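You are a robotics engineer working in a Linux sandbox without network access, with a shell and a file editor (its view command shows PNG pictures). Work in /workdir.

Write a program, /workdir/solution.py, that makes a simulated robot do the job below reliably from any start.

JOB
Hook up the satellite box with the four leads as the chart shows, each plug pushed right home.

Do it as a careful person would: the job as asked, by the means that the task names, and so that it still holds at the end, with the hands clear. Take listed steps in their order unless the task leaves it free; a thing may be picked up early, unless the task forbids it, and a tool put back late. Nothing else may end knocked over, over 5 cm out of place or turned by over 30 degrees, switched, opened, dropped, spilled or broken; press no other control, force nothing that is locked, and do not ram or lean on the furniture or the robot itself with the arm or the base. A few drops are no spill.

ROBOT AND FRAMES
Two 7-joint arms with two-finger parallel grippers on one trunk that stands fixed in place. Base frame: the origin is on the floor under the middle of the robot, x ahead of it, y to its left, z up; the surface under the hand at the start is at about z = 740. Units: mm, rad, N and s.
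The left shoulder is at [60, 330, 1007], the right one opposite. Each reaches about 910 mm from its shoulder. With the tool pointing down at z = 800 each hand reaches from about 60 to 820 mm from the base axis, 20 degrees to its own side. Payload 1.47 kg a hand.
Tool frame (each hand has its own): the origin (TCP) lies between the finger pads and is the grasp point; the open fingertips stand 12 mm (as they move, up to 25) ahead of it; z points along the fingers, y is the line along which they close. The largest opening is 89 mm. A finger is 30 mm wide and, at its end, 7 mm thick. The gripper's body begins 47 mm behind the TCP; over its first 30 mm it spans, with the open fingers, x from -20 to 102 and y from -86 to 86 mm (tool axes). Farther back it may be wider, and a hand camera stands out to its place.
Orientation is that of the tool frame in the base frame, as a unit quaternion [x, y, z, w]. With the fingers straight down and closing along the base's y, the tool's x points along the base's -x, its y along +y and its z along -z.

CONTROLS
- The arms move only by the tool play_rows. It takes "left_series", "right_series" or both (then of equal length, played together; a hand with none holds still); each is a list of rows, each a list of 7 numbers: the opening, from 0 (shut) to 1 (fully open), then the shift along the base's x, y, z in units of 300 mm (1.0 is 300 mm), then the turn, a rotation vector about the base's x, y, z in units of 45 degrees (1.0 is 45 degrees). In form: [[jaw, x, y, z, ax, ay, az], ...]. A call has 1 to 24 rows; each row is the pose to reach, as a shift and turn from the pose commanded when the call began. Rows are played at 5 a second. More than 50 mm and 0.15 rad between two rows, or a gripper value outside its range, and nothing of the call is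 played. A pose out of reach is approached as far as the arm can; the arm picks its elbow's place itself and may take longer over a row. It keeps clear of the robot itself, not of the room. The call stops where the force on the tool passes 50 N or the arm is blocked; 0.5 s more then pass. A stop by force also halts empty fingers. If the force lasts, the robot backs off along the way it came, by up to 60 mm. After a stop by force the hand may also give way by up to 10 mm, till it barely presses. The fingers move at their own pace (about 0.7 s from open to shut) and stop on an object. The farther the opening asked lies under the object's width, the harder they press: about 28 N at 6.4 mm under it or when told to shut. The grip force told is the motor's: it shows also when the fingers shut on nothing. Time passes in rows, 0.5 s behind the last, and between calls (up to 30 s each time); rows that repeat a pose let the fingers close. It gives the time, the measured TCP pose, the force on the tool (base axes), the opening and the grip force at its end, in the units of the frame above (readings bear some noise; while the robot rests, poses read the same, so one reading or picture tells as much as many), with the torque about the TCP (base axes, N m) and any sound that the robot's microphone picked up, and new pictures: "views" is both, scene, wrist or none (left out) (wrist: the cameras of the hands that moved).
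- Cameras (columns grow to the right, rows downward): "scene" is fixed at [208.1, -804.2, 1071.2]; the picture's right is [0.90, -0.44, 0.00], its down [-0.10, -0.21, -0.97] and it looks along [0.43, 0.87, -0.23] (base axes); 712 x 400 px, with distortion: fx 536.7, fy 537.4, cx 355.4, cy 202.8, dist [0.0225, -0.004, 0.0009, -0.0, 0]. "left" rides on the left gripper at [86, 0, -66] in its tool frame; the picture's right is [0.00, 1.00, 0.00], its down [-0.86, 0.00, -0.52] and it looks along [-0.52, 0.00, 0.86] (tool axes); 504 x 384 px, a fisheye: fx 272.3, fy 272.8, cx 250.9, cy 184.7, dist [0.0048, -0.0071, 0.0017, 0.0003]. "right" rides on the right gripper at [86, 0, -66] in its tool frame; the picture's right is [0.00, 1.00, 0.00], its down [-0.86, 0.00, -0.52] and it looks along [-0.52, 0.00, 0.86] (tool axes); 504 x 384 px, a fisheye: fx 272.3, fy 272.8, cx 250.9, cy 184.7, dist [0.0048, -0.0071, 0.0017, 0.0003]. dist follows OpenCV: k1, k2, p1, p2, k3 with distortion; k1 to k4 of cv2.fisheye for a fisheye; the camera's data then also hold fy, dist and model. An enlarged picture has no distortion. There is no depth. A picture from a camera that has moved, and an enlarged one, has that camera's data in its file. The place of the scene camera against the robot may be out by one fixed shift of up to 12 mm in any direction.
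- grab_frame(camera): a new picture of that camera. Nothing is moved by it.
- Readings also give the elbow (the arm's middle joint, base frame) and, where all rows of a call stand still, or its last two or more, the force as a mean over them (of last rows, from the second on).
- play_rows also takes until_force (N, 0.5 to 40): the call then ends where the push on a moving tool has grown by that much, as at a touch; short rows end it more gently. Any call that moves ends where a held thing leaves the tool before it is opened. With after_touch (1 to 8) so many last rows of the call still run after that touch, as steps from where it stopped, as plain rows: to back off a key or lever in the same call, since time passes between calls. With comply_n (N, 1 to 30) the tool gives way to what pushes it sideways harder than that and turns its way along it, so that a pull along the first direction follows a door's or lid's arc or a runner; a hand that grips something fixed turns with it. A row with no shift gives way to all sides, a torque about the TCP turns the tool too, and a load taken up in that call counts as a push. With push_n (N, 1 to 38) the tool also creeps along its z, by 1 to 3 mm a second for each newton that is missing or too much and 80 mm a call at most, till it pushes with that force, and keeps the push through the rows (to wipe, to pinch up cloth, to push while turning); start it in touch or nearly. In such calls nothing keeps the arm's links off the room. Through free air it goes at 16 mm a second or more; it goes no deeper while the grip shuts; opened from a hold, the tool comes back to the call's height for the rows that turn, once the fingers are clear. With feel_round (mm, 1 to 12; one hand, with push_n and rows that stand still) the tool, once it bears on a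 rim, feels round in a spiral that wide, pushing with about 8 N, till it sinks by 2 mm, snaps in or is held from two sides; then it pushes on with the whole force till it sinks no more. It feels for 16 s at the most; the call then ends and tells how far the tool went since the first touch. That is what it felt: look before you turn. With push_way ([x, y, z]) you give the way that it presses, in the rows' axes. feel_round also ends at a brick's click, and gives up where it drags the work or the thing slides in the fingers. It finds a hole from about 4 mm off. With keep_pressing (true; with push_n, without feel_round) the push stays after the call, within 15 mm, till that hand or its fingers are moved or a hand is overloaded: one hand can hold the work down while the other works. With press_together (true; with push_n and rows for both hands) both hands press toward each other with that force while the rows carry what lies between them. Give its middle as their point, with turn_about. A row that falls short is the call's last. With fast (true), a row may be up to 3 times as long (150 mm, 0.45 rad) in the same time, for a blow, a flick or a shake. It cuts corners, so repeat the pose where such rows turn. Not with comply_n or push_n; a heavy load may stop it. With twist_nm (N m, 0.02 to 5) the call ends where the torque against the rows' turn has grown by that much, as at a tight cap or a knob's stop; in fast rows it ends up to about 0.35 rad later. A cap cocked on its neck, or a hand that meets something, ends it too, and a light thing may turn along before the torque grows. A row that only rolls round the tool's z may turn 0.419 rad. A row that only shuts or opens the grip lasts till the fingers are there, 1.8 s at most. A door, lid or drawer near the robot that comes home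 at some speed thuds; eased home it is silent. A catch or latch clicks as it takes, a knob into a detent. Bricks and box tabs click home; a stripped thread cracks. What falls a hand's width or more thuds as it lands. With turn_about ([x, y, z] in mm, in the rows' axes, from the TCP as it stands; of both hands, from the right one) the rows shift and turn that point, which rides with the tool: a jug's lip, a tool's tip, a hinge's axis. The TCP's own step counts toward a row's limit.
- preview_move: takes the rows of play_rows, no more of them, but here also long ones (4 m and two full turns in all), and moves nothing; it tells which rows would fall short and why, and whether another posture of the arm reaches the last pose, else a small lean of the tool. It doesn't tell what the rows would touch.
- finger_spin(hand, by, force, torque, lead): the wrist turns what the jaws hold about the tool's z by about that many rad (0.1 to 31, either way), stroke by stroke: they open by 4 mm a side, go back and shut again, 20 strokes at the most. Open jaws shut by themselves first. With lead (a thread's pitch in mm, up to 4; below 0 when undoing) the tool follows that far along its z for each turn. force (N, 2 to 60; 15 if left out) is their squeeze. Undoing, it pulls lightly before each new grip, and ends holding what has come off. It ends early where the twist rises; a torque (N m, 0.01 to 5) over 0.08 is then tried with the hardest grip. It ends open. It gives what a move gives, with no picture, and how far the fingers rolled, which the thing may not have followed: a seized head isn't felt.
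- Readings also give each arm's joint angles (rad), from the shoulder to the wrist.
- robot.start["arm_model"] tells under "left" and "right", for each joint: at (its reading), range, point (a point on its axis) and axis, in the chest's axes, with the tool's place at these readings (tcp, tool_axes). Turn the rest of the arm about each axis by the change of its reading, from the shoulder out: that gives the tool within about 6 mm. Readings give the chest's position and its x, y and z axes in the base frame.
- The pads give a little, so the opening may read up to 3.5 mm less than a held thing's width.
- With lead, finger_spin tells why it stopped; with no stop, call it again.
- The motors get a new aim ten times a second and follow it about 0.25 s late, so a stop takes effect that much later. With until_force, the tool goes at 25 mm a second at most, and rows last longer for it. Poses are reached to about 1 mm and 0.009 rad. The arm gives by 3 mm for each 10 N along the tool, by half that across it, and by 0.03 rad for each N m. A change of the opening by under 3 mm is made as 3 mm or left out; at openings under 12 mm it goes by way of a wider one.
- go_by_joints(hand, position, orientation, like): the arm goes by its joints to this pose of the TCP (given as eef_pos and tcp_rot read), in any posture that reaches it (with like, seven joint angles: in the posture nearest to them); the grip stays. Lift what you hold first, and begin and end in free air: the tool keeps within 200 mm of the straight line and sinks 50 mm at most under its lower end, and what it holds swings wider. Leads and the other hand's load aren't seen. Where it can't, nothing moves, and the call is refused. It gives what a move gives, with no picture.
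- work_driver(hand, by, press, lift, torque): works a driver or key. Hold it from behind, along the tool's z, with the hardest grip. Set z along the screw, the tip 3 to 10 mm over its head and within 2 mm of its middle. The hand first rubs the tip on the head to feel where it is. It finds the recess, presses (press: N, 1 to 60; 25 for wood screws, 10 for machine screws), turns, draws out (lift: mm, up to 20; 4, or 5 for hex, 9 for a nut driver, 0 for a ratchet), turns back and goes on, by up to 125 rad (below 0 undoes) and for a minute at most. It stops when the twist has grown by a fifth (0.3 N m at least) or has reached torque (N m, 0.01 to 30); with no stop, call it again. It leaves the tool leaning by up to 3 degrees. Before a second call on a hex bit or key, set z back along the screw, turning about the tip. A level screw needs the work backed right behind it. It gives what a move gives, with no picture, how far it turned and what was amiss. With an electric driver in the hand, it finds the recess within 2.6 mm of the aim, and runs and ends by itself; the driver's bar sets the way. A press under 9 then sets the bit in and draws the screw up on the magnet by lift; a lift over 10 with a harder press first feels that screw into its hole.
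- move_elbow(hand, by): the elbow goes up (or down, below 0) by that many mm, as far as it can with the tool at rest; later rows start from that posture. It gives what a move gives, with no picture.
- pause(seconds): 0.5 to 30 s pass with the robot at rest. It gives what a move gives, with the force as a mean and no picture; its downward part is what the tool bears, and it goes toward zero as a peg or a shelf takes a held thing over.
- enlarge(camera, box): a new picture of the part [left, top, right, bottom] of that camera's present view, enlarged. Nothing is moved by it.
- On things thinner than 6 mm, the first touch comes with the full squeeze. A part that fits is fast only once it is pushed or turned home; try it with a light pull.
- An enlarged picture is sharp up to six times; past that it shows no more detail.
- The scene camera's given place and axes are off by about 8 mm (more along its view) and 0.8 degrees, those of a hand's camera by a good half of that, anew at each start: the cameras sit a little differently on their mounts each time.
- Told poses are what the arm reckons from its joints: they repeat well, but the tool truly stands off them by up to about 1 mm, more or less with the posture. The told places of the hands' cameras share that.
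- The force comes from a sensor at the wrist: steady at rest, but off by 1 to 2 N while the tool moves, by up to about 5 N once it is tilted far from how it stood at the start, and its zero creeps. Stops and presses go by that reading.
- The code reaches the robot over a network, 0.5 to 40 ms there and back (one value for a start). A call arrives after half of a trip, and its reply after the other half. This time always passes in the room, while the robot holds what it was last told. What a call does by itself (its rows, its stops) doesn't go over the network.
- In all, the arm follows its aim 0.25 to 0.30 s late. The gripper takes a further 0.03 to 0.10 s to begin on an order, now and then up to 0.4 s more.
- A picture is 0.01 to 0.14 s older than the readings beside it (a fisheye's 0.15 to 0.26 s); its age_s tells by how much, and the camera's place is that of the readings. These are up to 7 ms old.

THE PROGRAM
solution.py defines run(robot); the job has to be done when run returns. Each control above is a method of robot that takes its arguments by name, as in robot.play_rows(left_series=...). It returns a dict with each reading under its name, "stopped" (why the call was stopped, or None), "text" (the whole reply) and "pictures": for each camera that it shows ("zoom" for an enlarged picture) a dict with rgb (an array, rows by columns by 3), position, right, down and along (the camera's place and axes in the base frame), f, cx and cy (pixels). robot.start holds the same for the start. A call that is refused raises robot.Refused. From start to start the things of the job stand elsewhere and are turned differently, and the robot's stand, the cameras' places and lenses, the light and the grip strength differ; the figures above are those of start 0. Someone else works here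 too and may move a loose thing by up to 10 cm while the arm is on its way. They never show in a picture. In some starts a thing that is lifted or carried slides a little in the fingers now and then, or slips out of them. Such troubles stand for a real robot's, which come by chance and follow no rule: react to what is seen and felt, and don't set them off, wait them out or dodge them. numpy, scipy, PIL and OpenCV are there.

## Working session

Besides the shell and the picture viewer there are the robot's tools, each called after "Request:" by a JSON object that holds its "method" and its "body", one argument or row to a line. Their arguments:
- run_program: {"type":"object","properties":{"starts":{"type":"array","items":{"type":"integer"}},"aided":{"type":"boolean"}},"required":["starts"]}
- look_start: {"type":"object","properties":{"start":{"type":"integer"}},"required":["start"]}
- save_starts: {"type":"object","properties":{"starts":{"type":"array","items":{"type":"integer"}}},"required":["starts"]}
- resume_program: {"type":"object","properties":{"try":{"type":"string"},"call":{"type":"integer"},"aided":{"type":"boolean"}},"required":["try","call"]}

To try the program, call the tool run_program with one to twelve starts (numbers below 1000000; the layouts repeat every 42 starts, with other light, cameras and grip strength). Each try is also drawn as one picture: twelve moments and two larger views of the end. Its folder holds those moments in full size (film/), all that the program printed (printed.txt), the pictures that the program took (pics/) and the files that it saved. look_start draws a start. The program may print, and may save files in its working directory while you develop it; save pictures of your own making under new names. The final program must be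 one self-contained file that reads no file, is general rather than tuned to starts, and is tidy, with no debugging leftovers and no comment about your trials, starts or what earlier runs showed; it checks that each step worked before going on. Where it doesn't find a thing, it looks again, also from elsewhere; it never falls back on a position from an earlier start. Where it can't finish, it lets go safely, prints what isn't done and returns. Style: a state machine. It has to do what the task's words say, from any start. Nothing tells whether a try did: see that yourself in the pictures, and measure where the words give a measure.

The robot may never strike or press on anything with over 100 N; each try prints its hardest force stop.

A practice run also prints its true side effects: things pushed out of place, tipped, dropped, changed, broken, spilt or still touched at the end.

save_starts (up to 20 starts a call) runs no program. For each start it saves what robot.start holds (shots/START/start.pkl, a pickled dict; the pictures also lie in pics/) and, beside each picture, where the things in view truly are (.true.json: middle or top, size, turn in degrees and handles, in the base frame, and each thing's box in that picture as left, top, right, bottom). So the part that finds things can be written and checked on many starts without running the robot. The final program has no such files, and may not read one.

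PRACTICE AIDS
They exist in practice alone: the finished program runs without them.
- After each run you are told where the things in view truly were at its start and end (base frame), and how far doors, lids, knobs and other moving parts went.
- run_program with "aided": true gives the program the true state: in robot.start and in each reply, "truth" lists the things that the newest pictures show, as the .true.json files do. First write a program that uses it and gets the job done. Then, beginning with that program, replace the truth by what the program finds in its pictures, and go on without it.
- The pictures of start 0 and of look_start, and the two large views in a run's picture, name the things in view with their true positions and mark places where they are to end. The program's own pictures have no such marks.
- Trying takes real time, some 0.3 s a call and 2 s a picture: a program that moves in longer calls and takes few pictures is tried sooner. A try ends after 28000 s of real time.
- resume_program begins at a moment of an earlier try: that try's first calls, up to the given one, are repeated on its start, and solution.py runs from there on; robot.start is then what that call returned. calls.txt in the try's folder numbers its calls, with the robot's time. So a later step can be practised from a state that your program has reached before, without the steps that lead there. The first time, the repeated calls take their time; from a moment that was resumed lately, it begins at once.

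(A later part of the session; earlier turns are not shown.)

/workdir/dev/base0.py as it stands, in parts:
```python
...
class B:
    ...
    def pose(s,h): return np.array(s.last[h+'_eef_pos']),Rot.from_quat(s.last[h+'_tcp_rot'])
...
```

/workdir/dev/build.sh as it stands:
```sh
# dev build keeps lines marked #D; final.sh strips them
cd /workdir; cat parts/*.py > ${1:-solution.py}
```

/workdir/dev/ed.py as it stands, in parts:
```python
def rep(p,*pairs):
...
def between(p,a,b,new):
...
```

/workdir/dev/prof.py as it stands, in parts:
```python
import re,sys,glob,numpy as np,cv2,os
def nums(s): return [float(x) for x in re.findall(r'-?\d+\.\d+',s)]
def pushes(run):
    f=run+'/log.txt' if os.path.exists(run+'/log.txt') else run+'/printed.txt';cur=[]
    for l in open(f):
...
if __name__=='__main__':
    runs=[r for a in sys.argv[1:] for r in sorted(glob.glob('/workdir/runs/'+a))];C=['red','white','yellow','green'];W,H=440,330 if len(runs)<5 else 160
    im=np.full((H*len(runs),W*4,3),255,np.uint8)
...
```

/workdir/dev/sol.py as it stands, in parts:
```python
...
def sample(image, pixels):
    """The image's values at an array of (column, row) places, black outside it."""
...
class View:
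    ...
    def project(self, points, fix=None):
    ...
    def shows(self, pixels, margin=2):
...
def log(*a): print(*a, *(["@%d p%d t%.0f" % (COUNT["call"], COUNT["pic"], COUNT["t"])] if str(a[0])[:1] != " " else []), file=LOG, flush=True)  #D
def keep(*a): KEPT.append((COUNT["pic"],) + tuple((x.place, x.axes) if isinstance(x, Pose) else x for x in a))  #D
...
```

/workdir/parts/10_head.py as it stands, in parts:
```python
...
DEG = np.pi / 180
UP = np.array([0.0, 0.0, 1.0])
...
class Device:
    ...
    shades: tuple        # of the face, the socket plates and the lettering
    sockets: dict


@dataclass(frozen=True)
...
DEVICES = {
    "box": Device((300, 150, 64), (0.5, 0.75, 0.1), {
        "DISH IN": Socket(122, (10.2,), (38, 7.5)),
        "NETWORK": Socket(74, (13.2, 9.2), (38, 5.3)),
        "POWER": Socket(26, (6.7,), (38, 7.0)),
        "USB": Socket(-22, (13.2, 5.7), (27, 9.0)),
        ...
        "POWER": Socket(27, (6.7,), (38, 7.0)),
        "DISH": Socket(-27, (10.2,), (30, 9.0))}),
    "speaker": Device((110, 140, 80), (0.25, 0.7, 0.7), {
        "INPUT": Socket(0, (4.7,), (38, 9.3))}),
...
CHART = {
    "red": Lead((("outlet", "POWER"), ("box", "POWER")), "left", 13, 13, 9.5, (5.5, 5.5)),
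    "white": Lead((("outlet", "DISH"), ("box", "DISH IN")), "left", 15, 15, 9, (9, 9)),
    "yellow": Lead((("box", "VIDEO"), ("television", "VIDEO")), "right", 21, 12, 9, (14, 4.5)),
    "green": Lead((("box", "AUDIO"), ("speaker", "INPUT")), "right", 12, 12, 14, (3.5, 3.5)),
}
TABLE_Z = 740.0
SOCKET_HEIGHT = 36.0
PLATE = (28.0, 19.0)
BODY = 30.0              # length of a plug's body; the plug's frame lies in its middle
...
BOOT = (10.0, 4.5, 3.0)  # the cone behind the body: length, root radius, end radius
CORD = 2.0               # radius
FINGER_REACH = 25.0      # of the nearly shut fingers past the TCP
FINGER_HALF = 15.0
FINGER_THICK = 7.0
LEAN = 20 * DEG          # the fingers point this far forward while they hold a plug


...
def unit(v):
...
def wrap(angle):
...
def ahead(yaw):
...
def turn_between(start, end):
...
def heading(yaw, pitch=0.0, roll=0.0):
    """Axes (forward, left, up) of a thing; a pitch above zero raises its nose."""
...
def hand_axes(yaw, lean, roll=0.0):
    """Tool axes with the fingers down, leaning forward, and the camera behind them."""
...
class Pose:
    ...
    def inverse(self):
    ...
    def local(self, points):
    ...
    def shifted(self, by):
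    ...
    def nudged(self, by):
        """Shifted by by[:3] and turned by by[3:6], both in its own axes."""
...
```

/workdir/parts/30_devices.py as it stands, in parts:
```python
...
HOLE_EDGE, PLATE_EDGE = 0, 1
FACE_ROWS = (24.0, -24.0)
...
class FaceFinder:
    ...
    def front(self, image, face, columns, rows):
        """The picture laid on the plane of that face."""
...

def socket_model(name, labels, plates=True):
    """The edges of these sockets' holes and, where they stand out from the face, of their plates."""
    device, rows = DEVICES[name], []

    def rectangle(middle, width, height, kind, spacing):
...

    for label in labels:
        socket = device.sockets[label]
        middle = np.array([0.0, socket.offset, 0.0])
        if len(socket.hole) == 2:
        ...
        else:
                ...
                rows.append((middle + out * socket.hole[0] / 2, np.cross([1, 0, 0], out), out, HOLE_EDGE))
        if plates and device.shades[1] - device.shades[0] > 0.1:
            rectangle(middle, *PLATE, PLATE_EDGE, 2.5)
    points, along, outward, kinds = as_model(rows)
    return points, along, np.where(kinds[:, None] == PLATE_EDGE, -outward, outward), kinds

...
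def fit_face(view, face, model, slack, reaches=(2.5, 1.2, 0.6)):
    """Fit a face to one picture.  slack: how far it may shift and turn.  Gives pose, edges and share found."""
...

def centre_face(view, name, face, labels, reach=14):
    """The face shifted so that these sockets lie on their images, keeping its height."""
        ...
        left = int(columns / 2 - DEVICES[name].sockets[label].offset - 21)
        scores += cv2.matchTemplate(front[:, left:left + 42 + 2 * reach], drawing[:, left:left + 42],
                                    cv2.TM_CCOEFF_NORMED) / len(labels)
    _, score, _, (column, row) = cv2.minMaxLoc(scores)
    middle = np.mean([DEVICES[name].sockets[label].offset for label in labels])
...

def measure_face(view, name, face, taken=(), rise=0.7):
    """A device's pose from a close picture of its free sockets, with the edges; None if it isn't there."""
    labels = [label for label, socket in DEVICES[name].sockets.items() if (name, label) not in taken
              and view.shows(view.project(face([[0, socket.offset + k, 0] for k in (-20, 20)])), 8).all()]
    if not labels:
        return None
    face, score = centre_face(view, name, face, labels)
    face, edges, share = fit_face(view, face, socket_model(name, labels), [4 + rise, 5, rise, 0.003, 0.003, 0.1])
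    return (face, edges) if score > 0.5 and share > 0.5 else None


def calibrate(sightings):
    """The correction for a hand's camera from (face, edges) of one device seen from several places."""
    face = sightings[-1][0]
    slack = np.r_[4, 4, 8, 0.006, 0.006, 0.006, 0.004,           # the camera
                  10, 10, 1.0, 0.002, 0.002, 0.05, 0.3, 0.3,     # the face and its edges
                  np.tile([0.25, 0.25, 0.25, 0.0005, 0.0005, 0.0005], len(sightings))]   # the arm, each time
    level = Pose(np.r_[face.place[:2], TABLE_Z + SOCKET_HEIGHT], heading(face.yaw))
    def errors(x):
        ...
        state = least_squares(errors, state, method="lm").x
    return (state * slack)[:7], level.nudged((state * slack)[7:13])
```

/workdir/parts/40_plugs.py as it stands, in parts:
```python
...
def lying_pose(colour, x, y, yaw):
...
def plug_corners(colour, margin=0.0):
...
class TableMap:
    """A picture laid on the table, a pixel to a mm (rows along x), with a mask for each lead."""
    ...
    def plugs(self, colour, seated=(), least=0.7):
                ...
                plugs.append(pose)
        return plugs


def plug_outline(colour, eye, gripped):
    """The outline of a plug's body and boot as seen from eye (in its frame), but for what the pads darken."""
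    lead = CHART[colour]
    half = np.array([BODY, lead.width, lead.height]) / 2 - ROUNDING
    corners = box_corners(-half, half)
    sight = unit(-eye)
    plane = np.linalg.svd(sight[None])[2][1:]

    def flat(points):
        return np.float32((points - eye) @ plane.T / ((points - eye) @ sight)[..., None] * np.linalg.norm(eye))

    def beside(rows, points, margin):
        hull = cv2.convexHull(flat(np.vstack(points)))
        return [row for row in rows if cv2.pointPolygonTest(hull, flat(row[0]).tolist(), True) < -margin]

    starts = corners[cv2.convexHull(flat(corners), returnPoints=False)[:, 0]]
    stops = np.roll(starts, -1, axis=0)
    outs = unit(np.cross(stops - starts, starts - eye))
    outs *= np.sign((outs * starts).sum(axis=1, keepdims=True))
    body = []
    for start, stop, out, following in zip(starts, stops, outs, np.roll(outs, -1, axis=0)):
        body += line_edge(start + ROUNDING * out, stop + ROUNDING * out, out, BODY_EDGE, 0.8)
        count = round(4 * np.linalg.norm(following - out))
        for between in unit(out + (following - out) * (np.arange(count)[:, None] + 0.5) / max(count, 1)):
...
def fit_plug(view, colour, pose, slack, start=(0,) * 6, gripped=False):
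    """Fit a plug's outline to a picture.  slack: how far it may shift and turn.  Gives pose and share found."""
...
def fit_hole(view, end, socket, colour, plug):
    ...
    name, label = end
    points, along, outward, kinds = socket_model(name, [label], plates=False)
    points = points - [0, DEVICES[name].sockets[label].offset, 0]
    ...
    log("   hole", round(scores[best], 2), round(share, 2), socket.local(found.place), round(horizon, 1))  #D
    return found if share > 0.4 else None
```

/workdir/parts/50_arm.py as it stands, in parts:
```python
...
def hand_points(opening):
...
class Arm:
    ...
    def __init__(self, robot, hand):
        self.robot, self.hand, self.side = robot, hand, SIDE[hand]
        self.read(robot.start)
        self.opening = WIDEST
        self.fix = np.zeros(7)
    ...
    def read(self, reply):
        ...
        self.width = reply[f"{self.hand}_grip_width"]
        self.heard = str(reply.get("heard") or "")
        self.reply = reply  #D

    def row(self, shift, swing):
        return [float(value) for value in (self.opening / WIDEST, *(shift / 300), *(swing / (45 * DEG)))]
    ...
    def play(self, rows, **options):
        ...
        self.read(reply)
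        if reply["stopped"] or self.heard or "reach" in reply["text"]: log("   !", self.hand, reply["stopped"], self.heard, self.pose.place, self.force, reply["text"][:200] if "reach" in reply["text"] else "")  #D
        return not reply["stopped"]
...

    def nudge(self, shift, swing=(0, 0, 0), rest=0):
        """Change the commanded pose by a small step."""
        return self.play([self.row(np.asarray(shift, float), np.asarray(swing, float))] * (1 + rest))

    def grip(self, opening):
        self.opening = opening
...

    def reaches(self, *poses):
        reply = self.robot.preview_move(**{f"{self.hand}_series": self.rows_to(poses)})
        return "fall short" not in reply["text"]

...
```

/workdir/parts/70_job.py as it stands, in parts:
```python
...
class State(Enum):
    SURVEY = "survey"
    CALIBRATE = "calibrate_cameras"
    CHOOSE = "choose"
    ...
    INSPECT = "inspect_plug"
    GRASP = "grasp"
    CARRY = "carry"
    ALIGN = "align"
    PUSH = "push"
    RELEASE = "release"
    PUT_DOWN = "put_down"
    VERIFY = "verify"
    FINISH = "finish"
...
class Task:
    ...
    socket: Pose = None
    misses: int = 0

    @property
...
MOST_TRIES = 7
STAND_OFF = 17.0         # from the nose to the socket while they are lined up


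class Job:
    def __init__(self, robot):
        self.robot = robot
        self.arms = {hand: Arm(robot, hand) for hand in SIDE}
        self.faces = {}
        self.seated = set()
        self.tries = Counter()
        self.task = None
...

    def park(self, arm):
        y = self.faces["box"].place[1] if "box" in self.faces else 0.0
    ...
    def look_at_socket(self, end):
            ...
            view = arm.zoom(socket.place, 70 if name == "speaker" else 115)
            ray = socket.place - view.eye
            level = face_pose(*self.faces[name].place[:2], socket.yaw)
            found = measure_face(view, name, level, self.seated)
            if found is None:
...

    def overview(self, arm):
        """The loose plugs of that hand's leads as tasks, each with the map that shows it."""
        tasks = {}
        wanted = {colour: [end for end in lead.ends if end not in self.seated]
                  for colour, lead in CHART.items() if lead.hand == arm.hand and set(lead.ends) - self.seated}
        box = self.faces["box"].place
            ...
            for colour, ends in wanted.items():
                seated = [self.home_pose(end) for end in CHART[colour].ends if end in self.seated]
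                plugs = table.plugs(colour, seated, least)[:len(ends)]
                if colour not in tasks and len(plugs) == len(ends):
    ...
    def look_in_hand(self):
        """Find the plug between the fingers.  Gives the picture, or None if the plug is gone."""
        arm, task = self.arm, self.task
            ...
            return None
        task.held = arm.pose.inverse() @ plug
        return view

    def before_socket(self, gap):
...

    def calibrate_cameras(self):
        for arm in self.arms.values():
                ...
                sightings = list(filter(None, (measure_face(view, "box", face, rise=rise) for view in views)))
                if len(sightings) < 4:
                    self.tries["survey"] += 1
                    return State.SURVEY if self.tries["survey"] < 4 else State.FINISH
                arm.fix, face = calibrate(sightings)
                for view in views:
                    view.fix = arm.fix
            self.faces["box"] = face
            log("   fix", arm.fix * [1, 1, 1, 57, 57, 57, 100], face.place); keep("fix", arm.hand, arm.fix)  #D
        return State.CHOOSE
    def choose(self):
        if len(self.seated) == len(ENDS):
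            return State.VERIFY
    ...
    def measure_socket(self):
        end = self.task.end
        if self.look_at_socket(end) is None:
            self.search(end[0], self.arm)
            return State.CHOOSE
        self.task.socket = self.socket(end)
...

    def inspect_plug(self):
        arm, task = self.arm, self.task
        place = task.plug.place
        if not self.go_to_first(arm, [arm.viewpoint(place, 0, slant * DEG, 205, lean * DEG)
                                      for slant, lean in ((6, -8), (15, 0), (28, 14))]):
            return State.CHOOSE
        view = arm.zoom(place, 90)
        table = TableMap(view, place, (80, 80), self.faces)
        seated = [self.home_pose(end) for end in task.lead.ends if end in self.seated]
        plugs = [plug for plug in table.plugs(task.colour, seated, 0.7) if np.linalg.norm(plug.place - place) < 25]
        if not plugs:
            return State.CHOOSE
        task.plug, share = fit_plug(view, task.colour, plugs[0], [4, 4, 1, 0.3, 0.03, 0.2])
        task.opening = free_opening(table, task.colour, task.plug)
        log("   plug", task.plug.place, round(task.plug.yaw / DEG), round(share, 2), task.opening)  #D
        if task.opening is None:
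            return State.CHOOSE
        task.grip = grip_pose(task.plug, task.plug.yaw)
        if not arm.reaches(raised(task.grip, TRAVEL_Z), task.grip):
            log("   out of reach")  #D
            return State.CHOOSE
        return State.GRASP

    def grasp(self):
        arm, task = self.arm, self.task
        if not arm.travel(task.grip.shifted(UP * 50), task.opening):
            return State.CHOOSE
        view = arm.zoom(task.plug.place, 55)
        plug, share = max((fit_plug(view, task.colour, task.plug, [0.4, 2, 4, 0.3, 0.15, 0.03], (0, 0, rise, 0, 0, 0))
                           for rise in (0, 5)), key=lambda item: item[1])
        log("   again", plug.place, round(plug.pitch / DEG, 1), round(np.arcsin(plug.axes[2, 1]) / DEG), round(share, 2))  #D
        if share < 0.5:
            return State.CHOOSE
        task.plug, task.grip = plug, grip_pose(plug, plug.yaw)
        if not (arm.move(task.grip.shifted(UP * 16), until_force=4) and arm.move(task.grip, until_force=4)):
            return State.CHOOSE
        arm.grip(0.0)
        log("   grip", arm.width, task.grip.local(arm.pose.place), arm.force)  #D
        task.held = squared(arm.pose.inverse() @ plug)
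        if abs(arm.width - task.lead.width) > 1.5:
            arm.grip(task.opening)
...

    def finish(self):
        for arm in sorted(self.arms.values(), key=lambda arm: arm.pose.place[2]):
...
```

View /workdir/v/a.png

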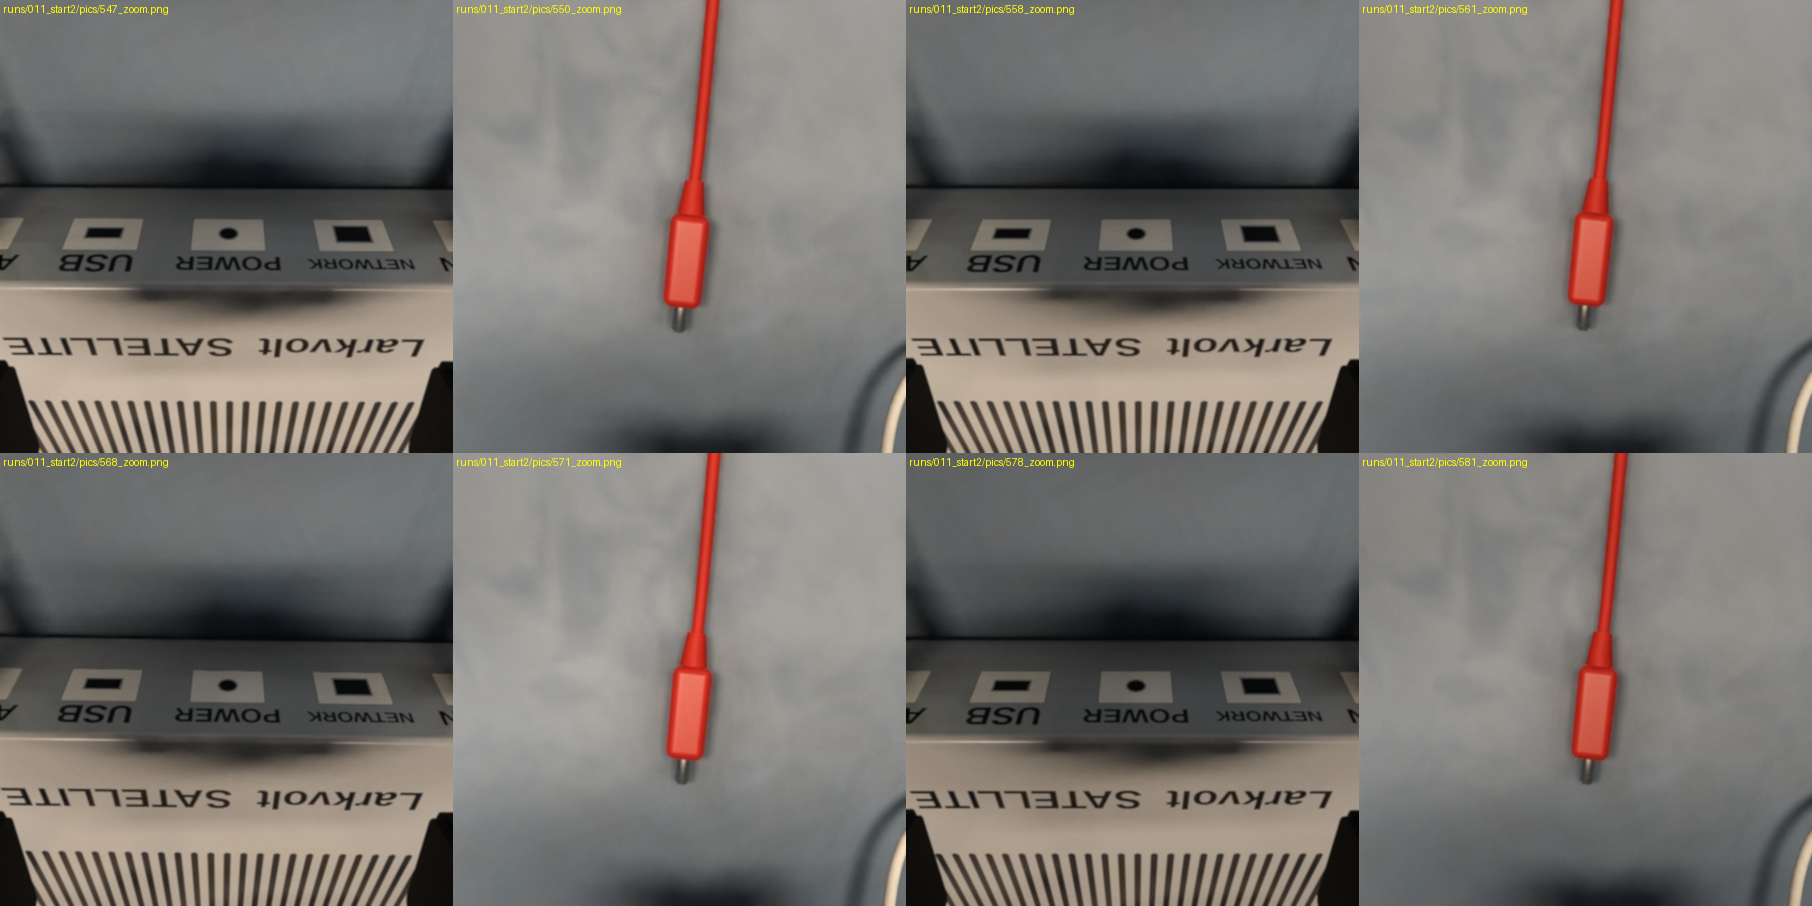

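```bash
cd /workdir/dev && python3 - <<'E'
from ed import *
rep('parts/30_devices.py',
'''def socket_model(name, labels, plates=True):
    """The edges of these sockets' holes and, where they stand out from the face, of their plates."""''',
'''def socket_model(name, holes, plates):
    """The edges of these sockets' holes and of these sockets' plates."""''',
'''    for label in labels:
        socket = device.sockets[label]
        middle''','''    for label in holes:
        socket = device.sockets[label]
        middle''',
'''        if plates and device.shades[1] - device.shades[0] > 0.1:
            rectangle(middle, *PLATE, PLATE_EDGE, 2.5)
''','''    for label in plates:
        rectangle(np.array([0.0, device.sockets[label].offset, 0.0]), *PLATE, PLATE_EDGE, 2.0)
''',
'def centre_face(view, name, face, labels, reach=14):','def centre_face(view, name, face, labels, holes, reach=14):',
'''        scores += cv2.matchTemplate(front[:, left:left + 42 + 2 * reach], drawing[:, left:left + 42],
                                    cv2.TM_CCOEFF_NORMED) / len(labels)
''','''        bare = np.ones((rows, 42), np.uint8)
        bare[int(FACE_ROWS[0]) - 7:, 10:-10] = label in holes
        scores += np.nan_to_num(cv2.matchTemplate(front[:, left:left + 42 + 2 * reach], drawing[:, left:left + 42],
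                                                  cv2.TM_CCOEFF_NORMED, mask=bare), posinf=0, neginf=0) / len(labels)
''',
'''    return (state * slack)[:7], level.nudged((state * slack)[7:13])''',
'''    log("   calib", round(abs(state[15:]).max(), 1), round(np.mean(errors(state) ** 2), 3))  #D
    return (state * slack)[:7], level.nudged((state * slack)[7:13]), abs(state[15:]).max() < 6 and np.mean(errors(state) ** 2) < 0.4''',
'''    """The correction for a hand's camera from (face, edges) of one device seen from several places."""''',
'''    """From (face, edges) of one device seen from several places: the camera's fix, the face, and if all agree."""''')
between('parts/30_devices.py','def measure_face','def calibrate','''def measure_face(view, name, face, taken=(), rise=0.7):
    """A device's pose from a close picture of its sockets, with the edges; None if it isn't there."""
    device = DEVICES[name]
    labels = [label for label, socket in device.sockets.items()
              if view.shows(view.project(face([[0, socket.offset + k, 0] for k in (-20, 20)])), 8).all()]
    holes = [label for label in labels if (name, label) not in taken]
    plates = labels if device.shades[1] - device.shades[0] > 0.1 else []
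    if not holes + plates:
        return None
    face, score = centre_face(view, name, face, labels, holes)
    slack = [4 + rise, 5, rise, 0.003, 0.003, 0.1 if plates or len(holes) > 1 else 0.002]
    face, edges, share = fit_face(view, face, socket_model(name, holes, plates), slack)
    if rise < 1: log("   face", name, round(score, 2), round(share, 2))  #D
    return (face, edges) if score > 0.45 and share > 0.45 else None


''')
rep('parts/10_head.py','''    sockets: dict
''','''    sockets: dict
    screwed_down: bool = False
''','''(30, 9.0))}),
    "speaker"''','''(30, 9.0))}, screwed_down=True),
    "speaker"''','''LEAN = 20 * DEG          # the fingers point this far forward while they hold a plug
''','')
rep('parts/40_plugs.py','socket_model(name, [label], plates=False)','socket_model(name, [label], [])',
'''    return found if share > 0.4 else None
''','''    if abs(found.place[2] - TABLE_Z - SOCKET_HEIGHT) > 2.2:     # too much for a fault in height: the device has slid
        ray = found.place - view.eye
        found = found.shifted(ray * (socket.place[2] - found.place[2]) / ray[2])
    return found if share > 0.4 else None
''',
'''        return plugs

''','''        return plugs

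    def cord(self, colour, plug):
        """Frames along a plug's cord, each with its x toward the plug."""
        image = cv2.GaussianBlur(self.masks[colour].astype(np.float32), (0, 0), 1.5)
        place, yaw, frames = plug([-BODY / 2 - BOOT[0], 0, 0]), plug.yaw, []
        bends = np.arange(-30, 31, 3) * DEG
        for step in range(22):
            rays = np.array([[place - k * ahead(yaw + bend) for k in range(3, 12, 2)] for bend in bends])
            scores = sample(image, self.cells(rays)).mean(axis=1) - 0.1 * abs(bends)
            yaw += bends[scores.argmax()]
            place = place - 5 * ahead(yaw)
            if scores.max() > 0.4 and step > 2:
                frames.append(Pose(place, heading(yaw)))
        return frames

    def crowding(self, colour, frame, back, front, half):
        """How many square mm of other leads show in that rectangle of the frame."""
        along, across = np.mgrid[back:front, -half:half + 0.5]
        cells = self.cells(Pose(frame.place, heading(frame.yaw))(np.stack([along, across, 0 * along], axis=-1)))
        return sum(int(sample(mask.view(np.uint8), cells).sum()) for name, mask in self.masks.items() if name != colour)

    def covers(self, points):
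        return sample(self.open.view(np.uint8), self.cells(points)).all()

''')
E
cat > ../parts/60_plan.py <<'E'
# ------------------------------------------------------------------ planning

LEANS = np.array([20, 10, 2]) * DEG     # how far forward the fingers may point while they hold a plug
BARE_FRONT = 4.5                        # so much of a plug's body stands out before the fingers
SPECKS = 5                              # square mm of another lead that don't count as being in the way


@dataclass
class Pinch:
    """A hold on a plug or on its cord that is good for dragging it."""
    tool: Pose
    opening: float
    width: float


def grip_pose(plug, yaw, lean):
    """The tool pose for taking that plug by its body, the fingertips just off the table."""
    pitch = np.clip(plug.pitch, -lean, LEANS[0] + 3 * DEG - lean)
    axes = hand_axes(0, lean)
    toe, heel = axes @ [-FINGER_HALF, 0, FINGER_REACH], axes @ [FINGER_HALF, 0, FINGER_REACH]
    tool = Pose(plug.place, heading(yaw, pitch)) @ Pose(np.array([BODY / 2 - BARE_FRONT - toe[0], 0, -6 - heel[2]]), axes)
    return raised(tool, TABLE_Z + 1.6 - (tool.axes @ [FINGER_HALF, 0, FINGER_REACH])[2])


def squared(held):
    """A plug's pose in the tool's frame once the pads have centred and squared it."""
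    forward, left = unit(held.axes[:, 0] * [1, 0, 1]), np.array([0.0, 1.0, 0.0])
    return Pose(held.place * [1, 0, 1], np.column_stack([forward, left, np.cross(forward, left)]))


def good_hold(held):
    """Can a plug that is held so be pushed home, with the hand clear of the device and the table?"""
    toe = held.local([-FINGER_HALF, 0, FINGER_REACH])
    return toe[0] < BODY / 2 - 1 and -5 * DEG < np.arcsin(held.axes[2, 0]) < 30 * DEG


def free_opening(table, colour, plug):
    """The widest opening at which the fingers fit round that plug clear of other leads, or None."""
    for spare in (14, 10, 6):
        opening = CHART[colour].width + spare
        if table.crowding(colour, plug, -26, 13, opening / 2 + FINGER_THICK) <= SPECKS:
            return opening
    return None


def pinches(table, colour, plug):
    """Holds for dragging that plug, the best first: on its body, on its cord, or high over a cord beside it."""
    width = CHART[colour].width
    body = [Pose(plug([x, 0, 0]), heading(plug.yaw)) for x in (0, -8, 8, -18, 18)]
    holds = [(frame, 2.0, width) for frame in body] + [(frame, 0.8, 2 * CORD) for frame in table.cord(colour, plug)]
    holds = [hold for hold in holds if table.covers(hold[0].place)
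             and table.crowding(colour, hold[0], -18, 18, hold[2] / 2 + 6 + FINGER_THICK) <= SPECKS]
    body.sort(key=lambda frame: table.crowding(colour, frame, -18, 18, width / 2 + 5) // 20)
    for frame, height, across in holds + [(frame, 5.5, width) for frame in body]:
        for yaw in sorted((frame.yaw, wrap(frame.yaw + np.pi)), key=abs):
            yield Pinch(Pose(np.r_[frame.place[:2], TABLE_Z + height + FINGER_REACH], hand_axes(yaw, 0)),
                        across + 9, across)


def resting_places(table, colour, plug, faces, drawback):
    """Poses near a plug where it would be free to take, the best first; drawback rates a place."""
    places = []
    for swing in {np.clip(-plug.yaw, -most, most) for most in (0.0, 45 * DEG, 90 * DEG)}:
        for shift in [np.zeros(3)] + [far * ahead(way) for far in (25, 45, 70, 100) for way in np.arange(12) * 30 * DEG]:
            place = lying_pose(colour, *(plug.place + shift)[:2], plug.yaw + swing)
            points = place(plug_corners(colour, 12))
            if (table.covers(points) and clearance(points, faces) > 15
                    and table.crowding(colour, place, -35, 30, CHART[colour].width / 2 + 16) <= SPECKS):
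                near = table.crowding(colour, place, -60, 40, CHART[colour].width / 2 + 32) > SPECKS
                places.append((np.linalg.norm(shift) + 70 * abs(place.yaw) + 45 * near + drawback(place), place))
    return [place for _, place in sorted(places, key=lambda item: item[0])
            if np.linalg.norm(place.place - plug.place) > 20 or abs(wrap(place.yaw - plug.yaw)) > 20 * DEG]


def is_clear(way, points, faces, least):
    """Do these points of the tool keep that far from the devices all along the way?"""
    return all(clearance(pose(points), faces) > least
               for start, end in zip(way, way[1:]) for pose in [start] + poses_between(start, end, 10))


def find_way(start, goal, points, faces):
    """Poses that lead from start to goal with these points of the tool clear of the devices, or None."""
    least = min(8.0, clearance(np.vstack([start(points), goal(points)]), faces) - 0.5)
    for back in (0, 30, 60, 100):
        lane = min(start.place[0], goal.place[0]) - back
        way = [Pose(np.r_[lane, pose.place[1:]], pose.axes) for pose in (start, goal) if back] + [goal]
        if is_clear([start] + way, points, faces, least):
            return way
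    return None


E
python3 - <<'E'
from ed import *
J='parts/70_job.py'
rep(J,'''    GRASP = "grasp"
''','''    CLEAR = "drag_clear"
    GRASP = "grasp"
''','''    PUT_DOWN = "put_down"
''','''    CHECK = "check"
    PUT_DOWN = "put_down"
''',
'''    misses: int = 0
''','''    lean: float = LEANS[0]
    misses: int = 0          # pushes that met the plate beside the hole
    pushes: int = 0          # pushes that left the plug in the socket
''',
'''STAND_OFF = 17.0         # from the nose to the socket while they are lined up
''','''STAND_OFF = 17.0         # from the nose to the socket while they are lined up
CARRY_Z = TABLE_Z + 85
STEADY_PUSH = 12.0       # the loose devices stand still under this force
HARDEST_PUSH = 32.0
SHOVES = ((6, 14), (14, 20))     # brisk strokes that a device's mass holds against, at a first and a later push
''',
'''        self.seated = set()
''','''        self.taken = set()       # sockets with a plug in them
        self.seated = set()      # those whose plug was seen right home
''',
'''                if len(sightings) < 4:
                    self.tries["survey"] += 1
                    return State.SURVEY if self.tries["survey"] < 4 else State.FINISH
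                arm.fix, face = calibrate(sightings)
                for view in views:
                    view.fix = arm.fix
            self.faces["box"] = face
''','''                fix, face, agreed = calibrate(sightings) if len(sightings) >= 4 else (arm.fix, face, False)
                for view in views:
                    view.fix = fix
            if not agreed:
                self.tries["survey"] += 1
                return State.SURVEY if self.tries["survey"] < 4 else State.FINISH
            arm.fix, self.faces["box"] = fix, face
''',
'''            ray = socket.place - view.eye
''','''            if DEVICES[name].screwed_down and end in self.taken:
                return view
''','measure_face(view, name, level, self.seated)','measure_face(view, name, level, self.taken)',
'''        wanted = {colour: [end for end in lead.ends if end not in self.seated]
                  for colour, lead in CHART.items() if lead.hand == arm.hand and set(lead.ends) - self.seated}''',
'''        wanted = {colour: [end for end in lead.ends if end not in self.taken]
                  for colour, lead in CHART.items() if lead.hand == arm.hand and set(lead.ends) - self.taken}''',
'''                seated = [self.home_pose(end) for end in CHART[colour].ends if end in self.seated]
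                plugs = table.plugs(colour, seated, least)[:len(ends)]''','''                plugs = table.plugs(colour, self.plugged(colour), least)[:len(ends)]''',
'''    def park(self''','''    def plugged(self, colour):
        return [self.home_pose(end) for end in CHART[colour].ends if end in self.taken]

    def park(self''',
'if len(self.seated) == len(ENDS):','if len(self.taken) == len(ENDS) or any("pop" in arm.sounds for arm in self.arms.values()):',
'''    def overview(self''','''    def find_socket(self, end):
        """As look_at_socket, but a device that has been moved is looked for."""
        view = self.look_at_socket(end)
        if view is None and self.search(end[0], self.arms[SURVEYOR[end[0]]]):
            view = self.look_at_socket(end)
        return view

    def look_at_seat(self, end):
        """See if a socket still holds its plug and if that is right home.  Gives the plug's pose, if it is there."""
        view = self.find_socket(end)
        if view is None:
            return None
        home = self.home_pose(end)
        plug, share = max((fit_plug(view, ENDS[end], home, [4, 0.7, 0.2, 0.1, 0.02, 0.02], (-gap, 0, 0, 0, 0, 0))
                           for gap in (0, 5, 9)), key=lambda item: item[1])
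        gap = -home.local(plug.place)[0]
        log("   SEAT", end, round(gap, 1), round(share, 2), home.local(plug.place))  #D
        self.seated.discard(end)
        if share < 0.45:
            self.taken.discard(end)
            return None
        if gap < 1.8:
            self.seated.add(end)
        return plug

    def overview(self''',
'''        if self.look_at_socket(end) is None:
            self.search(end[0], self.arm)
            return''','''        if self.find_socket(end) is None:
            return''')
between(J,'    def inspect_plug','    def finish','''    def inspect_plug(self):
        arm, task = self.arm, self.task
        place = task.plug.place
        if not self.go_to_first(arm, [arm.viewpoint(place, 0, slant * DEG, 205, lean * DEG)
                                      for slant, lean in ((6, -8), (15, 0), (28, 14))]):
            return State.CHOOSE
        view = arm.zoom(place, 90)
        table = TableMap(view, place, (80, 80), self.faces)
        plugs = [plug for plug in table.plugs(task.colour, self.plugged(task.colour))
                 if np.linalg.norm(plug.place - place) < 30]
        if not plugs:
            return State.CHOOSE
        task.plug, share = fit_plug(view, task.colour, plugs[0], [4, 4, 1, 0.3, 0.03, 0.2])
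        opening = free_opening(table, task.colour, task.plug)
        log("   plug", task.plug.place, round(task.plug.yaw / DEG), round(share, 2), opening)  #D
        if opening is None:
            return State.CLEAR
        for lean in LEANS:
            grip = grip_pose(task.plug, task.plug.yaw, lean)
            task.held = squared(grip.inverse() @ task.plug)
            if (clearance(grip(hand_points(opening)), self.faces) > 3
                    and arm.reaches(raised(grip, TRAVEL_Z), grip, raised(grip, CARRY_Z),
                                    self.before_socket(STAND_OFF), self.before_socket(-task.lead.nose - 20))):
                task.grip, task.opening, task.lean = grip, opening, lean
                return State.GRASP
        return State.CLEAR

    def drag_clear(self):
        arm, task = self.arm, self.task
        table = TableMap(arm.picture(), task.plug.place, (170, 190), self.faces)
        slack = np.linalg.norm(np.subtract(*(self.socket(end).place for end in task.lead.ends))) + 70

        def drawback(place):
            return 0.15 * np.linalg.norm(place.place - task.socket([-110, 0, 0])) + sum(
                3 * max(0, np.linalg.norm(place.place - other.place) - slack) for other in self.plugged(task.colour))

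        places = resting_places(table, task.colour, task.plug, self.faces, drawback)[:12]
        lying = lying_pose(task.colour, *task.plug.place[:2], task.plug.yaw)
        for pinch in pinches(table, task.colour, task.plug):
            above = raised(pinch.tool, TRAVEL_Z)
            if not arm.reaches(above, pinch.tool):
                continue
            for place in places:
                goal = place @ lying.inverse() @ pinch.tool
                if (is_clear([pinch.tool, goal], hand_points(pinch.opening), self.faces, 3)
                        and arm.reaches(above, pinch.tool, goal)):
                    log("   drag", lying.local(pinch.tool.place), pinch.width, place.place - lying.place, round(place.yaw / DEG))  #D
                    arm.drag(pinch, goal)
                    return State.CHOOSE
        return State.CHOOSE

    def grasp(self):
        arm, task = self.arm, self.task
        in_socket = task.end in self.taken
        failed = State.CHECK if in_socket else State.CHOOSE
        if not arm.travel(task.grip.shifted(UP * 50), task.opening):
            return failed
        if not in_socket:
            view = arm.zoom(task.plug.place, 55)
            plug, share = max((fit_plug(view, task.colour, task.plug, [0.4, 2, 4, 0.3, 0.15, 0.03], (0, 0, rise, 0, 0, 0))
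                               for rise in (0, 5, 10)), key=lambda item: item[1])
            log("   again", plug.place, round(plug.pitch / DEG, 1), round(np.arcsin(plug.axes[2, 1]) / DEG), round(share, 2))  #D
            if share < 0.5:
                return failed
            task.plug, task.grip = plug, grip_pose(plug, plug.yaw, task.lean)
        if not (arm.move(task.grip.shifted(UP * 16), until_force=4) and arm.move(task.grip, until_force=4, rest=2)):
            return failed
        arm.tare()
        arm.grip(0.0)
        log("   grip", arm.width, task.grip.local(arm.pose.place), arm.load)  #D
        task.held = squared(arm.pose.inverse() @ task.plug)
        if abs(arm.width - task.lead.width) > 1.5:
            arm.grip(task.opening)
            return failed
        return State.PUSH if in_socket else State.CARRY

    def carry(self):
        arm, task = self.arm, self.task
        if not arm.move(raised(arm.pose, CARRY_Z), until_force=5) or self.look_in_hand() is None:
            return State.PUT_DOWN
        points = np.vstack([hand_points(task.lead.width), task.held(plug_corners(task.colour))])
        way = find_way(arm.pose, raised(self.before_socket(STAND_OFF + 10), CARRY_Z), points, self.faces)
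        if way is None or not arm.move(*way, self.before_socket(STAND_OFF), until_force=5, rest=2):
            return State.PUT_DOWN
        return State.ALIGN

    def align(self):
        arm, task = self.arm, self.task
        for _ in range(4):
            view = self.look_in_hand()
            socket = view and fit_hole(view, task.end, task.socket, task.colour, arm.pose @ task.held)
            keep("align", task.colour, task.end, arm.pose, task.held, task.socket, socket)  #D
            if socket is None:
                break
            task.socket = socket
            goal = self.before_socket(STAND_OFF)
            if (np.linalg.norm(goal.place - arm.pose.place) < 2.5
                    and np.linalg.norm(turn_between(arm.pose.axes, goal.axes)) < 1.5 * DEG):
                return State.ENTER
            if not arm.move(goal, until_force=5, rest=2):
                break
        return State.PUT_DOWN

    def enter(self):
        arm, task = self.arm, self.task
        axes, touched_at = task.socket.axes, None
        for _ in range(40):
            tip = self.nose_tip()
            if tip[0] < -8:
                arm.tare()
            load = arm.load @ axes
            log("      ", tip, load, np.zeros(3))  #D
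            if touched_at is None and -load[0] > 1:
                touched_at = tip[0]
            if -load[0] > 8 or tip[0] > 7:
                break
            if touched_at is None:
                swing = turn_between((arm.pose @ task.held).axes, axes) * (0.5 if tip[0] < -4 else 0)
                arm.nudge(axes @ np.r_[np.clip(-tip[0] / 3, 1.2, 4), -0.4 * tip[1:]], swing, rest=2)
            else:
                arm.nudge(axes @ np.r_[1.5, 0.12 * load[1:]], rest=2)
        if touched_at is not None and (tip[0] - touched_at > 0.9 or 1.8 < tip[0] < 4):
            return State.PUSH
        log("   PUSHED", task.colour, task.end, "MISS", tip, load)  #D
        task.misses += 1
        if touched_at is not None:
            task.socket = task.socket.shifted(axes[:, 0] * tip[0])
        arm.ease_off()
        arm.move(arm.pose.shifted(-axes[:, 0] * (self.nose_tip()[0] + STAND_OFF)), pace=4, rest=2)
        return State.ALIGN if task.misses < 3 and touched_at is not None else State.PUT_DOWN

    def push(self):
        arm, task = self.arm, self.task
        axes = task.socket.axes
        fixed = DEVICES[task.end[0]].screwed_down
        shoves = [] if fixed else list(SHOVES[task.pushes > 0])
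        arm.sounds.discard("snap")
        for _ in range(25):
            load = arm.load @ axes
            log("      ", self.nose_tip(), load, np.zeros(3))  #D
            if "snap" in arm.sounds:
                break
            if -load[0] < (HARDEST_PUSH if fixed else STEADY_PUSH) and self.nose_tip()[0] < task.lead.nose + 2:
                arm.nudge(axes @ np.r_[1.5, 0.12 * load[1:]], rest=2)
            elif shoves and -load[0] < HARDEST_PUSH:
                log("    shove", shoves[0])  #D
                arm.nudge(axes @ np.r_[shoves.pop(0), 0.25 * load[1:]], rest=3, fast=True)
            else:
                break
        log("   PUSHED", task.colour, task.end, "snap" in arm.sounds, self.nose_tip(), load)  #D
        return State.RELEASE

    def release(self):
        arm, task = self.arm, self.task
        name, forward = task.end[0], task.socket.axes[:, 0]
        if not DEVICES[name].screwed_down:
            self.faces[name] = self.faces[name].shifted(forward * max(0, self.nose_tip()[0] - task.lead.nose))
        arm.ease_off()
        arm.grip(task.lead.width + 10)
        self.taken.add(task.end)
        arm.move(arm.pose.shifted(UP * 30 - forward * 6), pace=10)
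        return State.CHECK

    def check(self):
        task = self.task
        task.pushes += 1
        plug = self.look_at_seat(task.end)
        if plug is None or task.end in self.seated or task.pushes > 2:
            return State.CHOOSE
        task.plug, task.socket, task.opening = plug, self.socket(task.end), task.lead.width + 12
        task.grip = grip_pose(plug, task.socket.yaw, task.lean)
        return State.GRASP

    def put_down(self):
        arm, task = self.arm, self.task
        if arm.width > 2:
            start = raised(arm.pose, CARRY_Z)
            way = find_way(start, raised(task.grip, CARRY_Z), hand_points(task.lead.width), self.faces) or []
            if arm.move(start, *way, until_force=6):
                arm.move(arm.pose.shifted(UP * (task.grip.place[2] + 1 - arm.pose.place[2])), until_force=3)
        arm.grip(task.lead.width + 12)
        return State.CHOOSE

    def verify(self):
        for arm in self.arms.values():
            arm.sounds.discard("pop")
        for end in [end for end in ENDS if end in self.taken]:
            plug = self.look_at_seat(end)
            if plug is not None and end not in self.seated and self.tries[end] < MOST_TRIES:
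                self.tries[end] += 3
                self.task = Task(ENDS[end], end, plug)
                return State.CHECK
        return State.FINISH if len(self.taken) == len(ENDS) else State.CHOOSE

''')
rep(J,'''    PUSH = "push"
''','''    ENTER = "enter"
    PUSH = "push"
''','''        task.held = arm.pose.inverse() @ plug
        return view
''','''        task.held = arm.pose.inverse() @ plug
        return view if good_hold(task.held) else None
''','or None if the plug is gone.','or None if it is gone or badly held.')
A='parts/50_arm.py'
rep(A,'''        self.read(robot.start)
''','''        self.sounds = set()
        self.read(robot.start)
        self.tare()
''','''        self.heard = str(reply.get("heard") or "")
''','''        self.sounds |= {sound for sound in ("snap", "pop") if sound in str(reply.get("heard"))}
        self.heard = reply.get("heard")  #D
''','''    def row(self''','''    def tare(self):
        self.idle_force = self.force

    @property
    def load(self):
        return self.force - self.idle_force

    def row(self''',
'''swing=(0, 0, 0), rest=0):''','''swing=(0, 0, 0), rest=0, **options):''','''* (1 + rest))''','''* (1 + rest), **options)''',
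'''    def grip(self''','''    def ease_off(self):
        """Give way till the hand barely presses."""
        for _ in range(6):
            if np.linalg.norm(self.load) > 2.5:
                self.nudge(self.load * [0.35, 0.2, 0.2], rest=2)

    def grip(self''',
'''    def reaches(self''','''    def drag(self, pinch, goal):
        """Take that hold, bring it to the goal low over the table and let go."""
        if not self.travel(pinch.tool.shifted(UP * 45), pinch.opening):
            return
        if not self.move(pinch.tool, until_force=4):
            self.nudge(UP * 0.7)
        self.grip(0.0)
        log("   pinch", self.width, self.pose.place - pinch.tool.place)  #D
        if 1 < self.width < pinch.width + 2:
            self.move(self.pose.shifted(UP * 7), goal.shifted(UP * 7), goal.shifted(UP), until_force=4)
        self.grip(pinch.opening)

    def reaches(self''',
'''        return "fall short" not''','''        if "fall short" in reply["text"]: log("   reach?", poses[-1].place, reply["text"][:230])  #D
        return "fall short" not''','reply["stopped"], self.heard','str(reply["stopped"])[:90], self.heard','if reply["stopped"] or self.heard or','if reply["stopped"] or self.heard not in (None, "snap") or')
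E
sh build.sh; cd ..; python3 -c "import solution"
cat > dev/rep.py <<'E'
"""python3 dev/rep.py 014 [-v]: compact story of each try"""
import sys,glob,re,pickle,numpy as np
AB={'SURVEY':'S','CALIBRATE':'K','CHOOSE':'','MEASURE':'','INSPECT':'i','CLEAR':'[CLEAR]','GRASP':'g','CARRY':'c','ALIGN':'a','ENTER':'e','PUSH':'p','RELEASE':'','CHECK':'','PUT_DOWN':'[DOWN]','VERIFY':' V','FINISH':' F'}
for run in sorted([r for a in sys.argv[1:] if a[0]!='-' for r in glob.glob('/workdir/runs/'+a+('' if 'start' in a else '_*'))],key=lambda s:(s[:17],int(s.split('start')[1]))):
    s='';notes=[];first={};last={};name=None
    for l in open(run+'/log.txt'):
        w=l.split()
        if l[0]!=' ':
            s+=AB.get(w[0],w[0]);t=w[-1];p=w[-2]
            if w[0]=='MEASURE':q=l.split("'");s+=' '+q[1][0].upper()+q[3][0]+':'
        elif w[0]=='shove':s+='>'
        elif w[0]=='PUSHED':s+='*' if 'True' in l else '[MISS]' if 'MISS' in l else '[NOSNAP]'
        elif w[0]=='SEAT':
            g,sh=[float(x) for x in l.split(')')[1].split()[:2]]
            if abs(g)>1 or sh<.6:s+=f'[gap{g} {sh}]'
        elif w[0]=='face':name=w[1]
        elif w[0]=='socket':
            v=np.array([float(x) for x in re.findall(r'-?\d+\.\d+',l)])
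        elif w[0]=='!':s+='!';notes.append(p+l.rstrip()[:200])
        elif w[0]=='reach?':s+='?';notes.append(p+l.rstrip()[:260])
        elif w[0]=='search' and 'K' in s:s+='[search]'
        elif w[0]=='held':
            v=np.array([float(x) for x in re.findall(r'-?\d+\.\d+',l)])
            if v[0]<.65 or abs(v[1:]).max()>2:s+='~';notes.append(p+l.rstrip())
    print(run.split('/')[-1],t,s.replace('igcaep','.').replace('SK ',''),open(run+'/printed.txt').read()[-600:].strip())
    if '-v' in sys.argv:
        for n in notes[:8]:print('     ',n)
E
```

```text
(no output)
```

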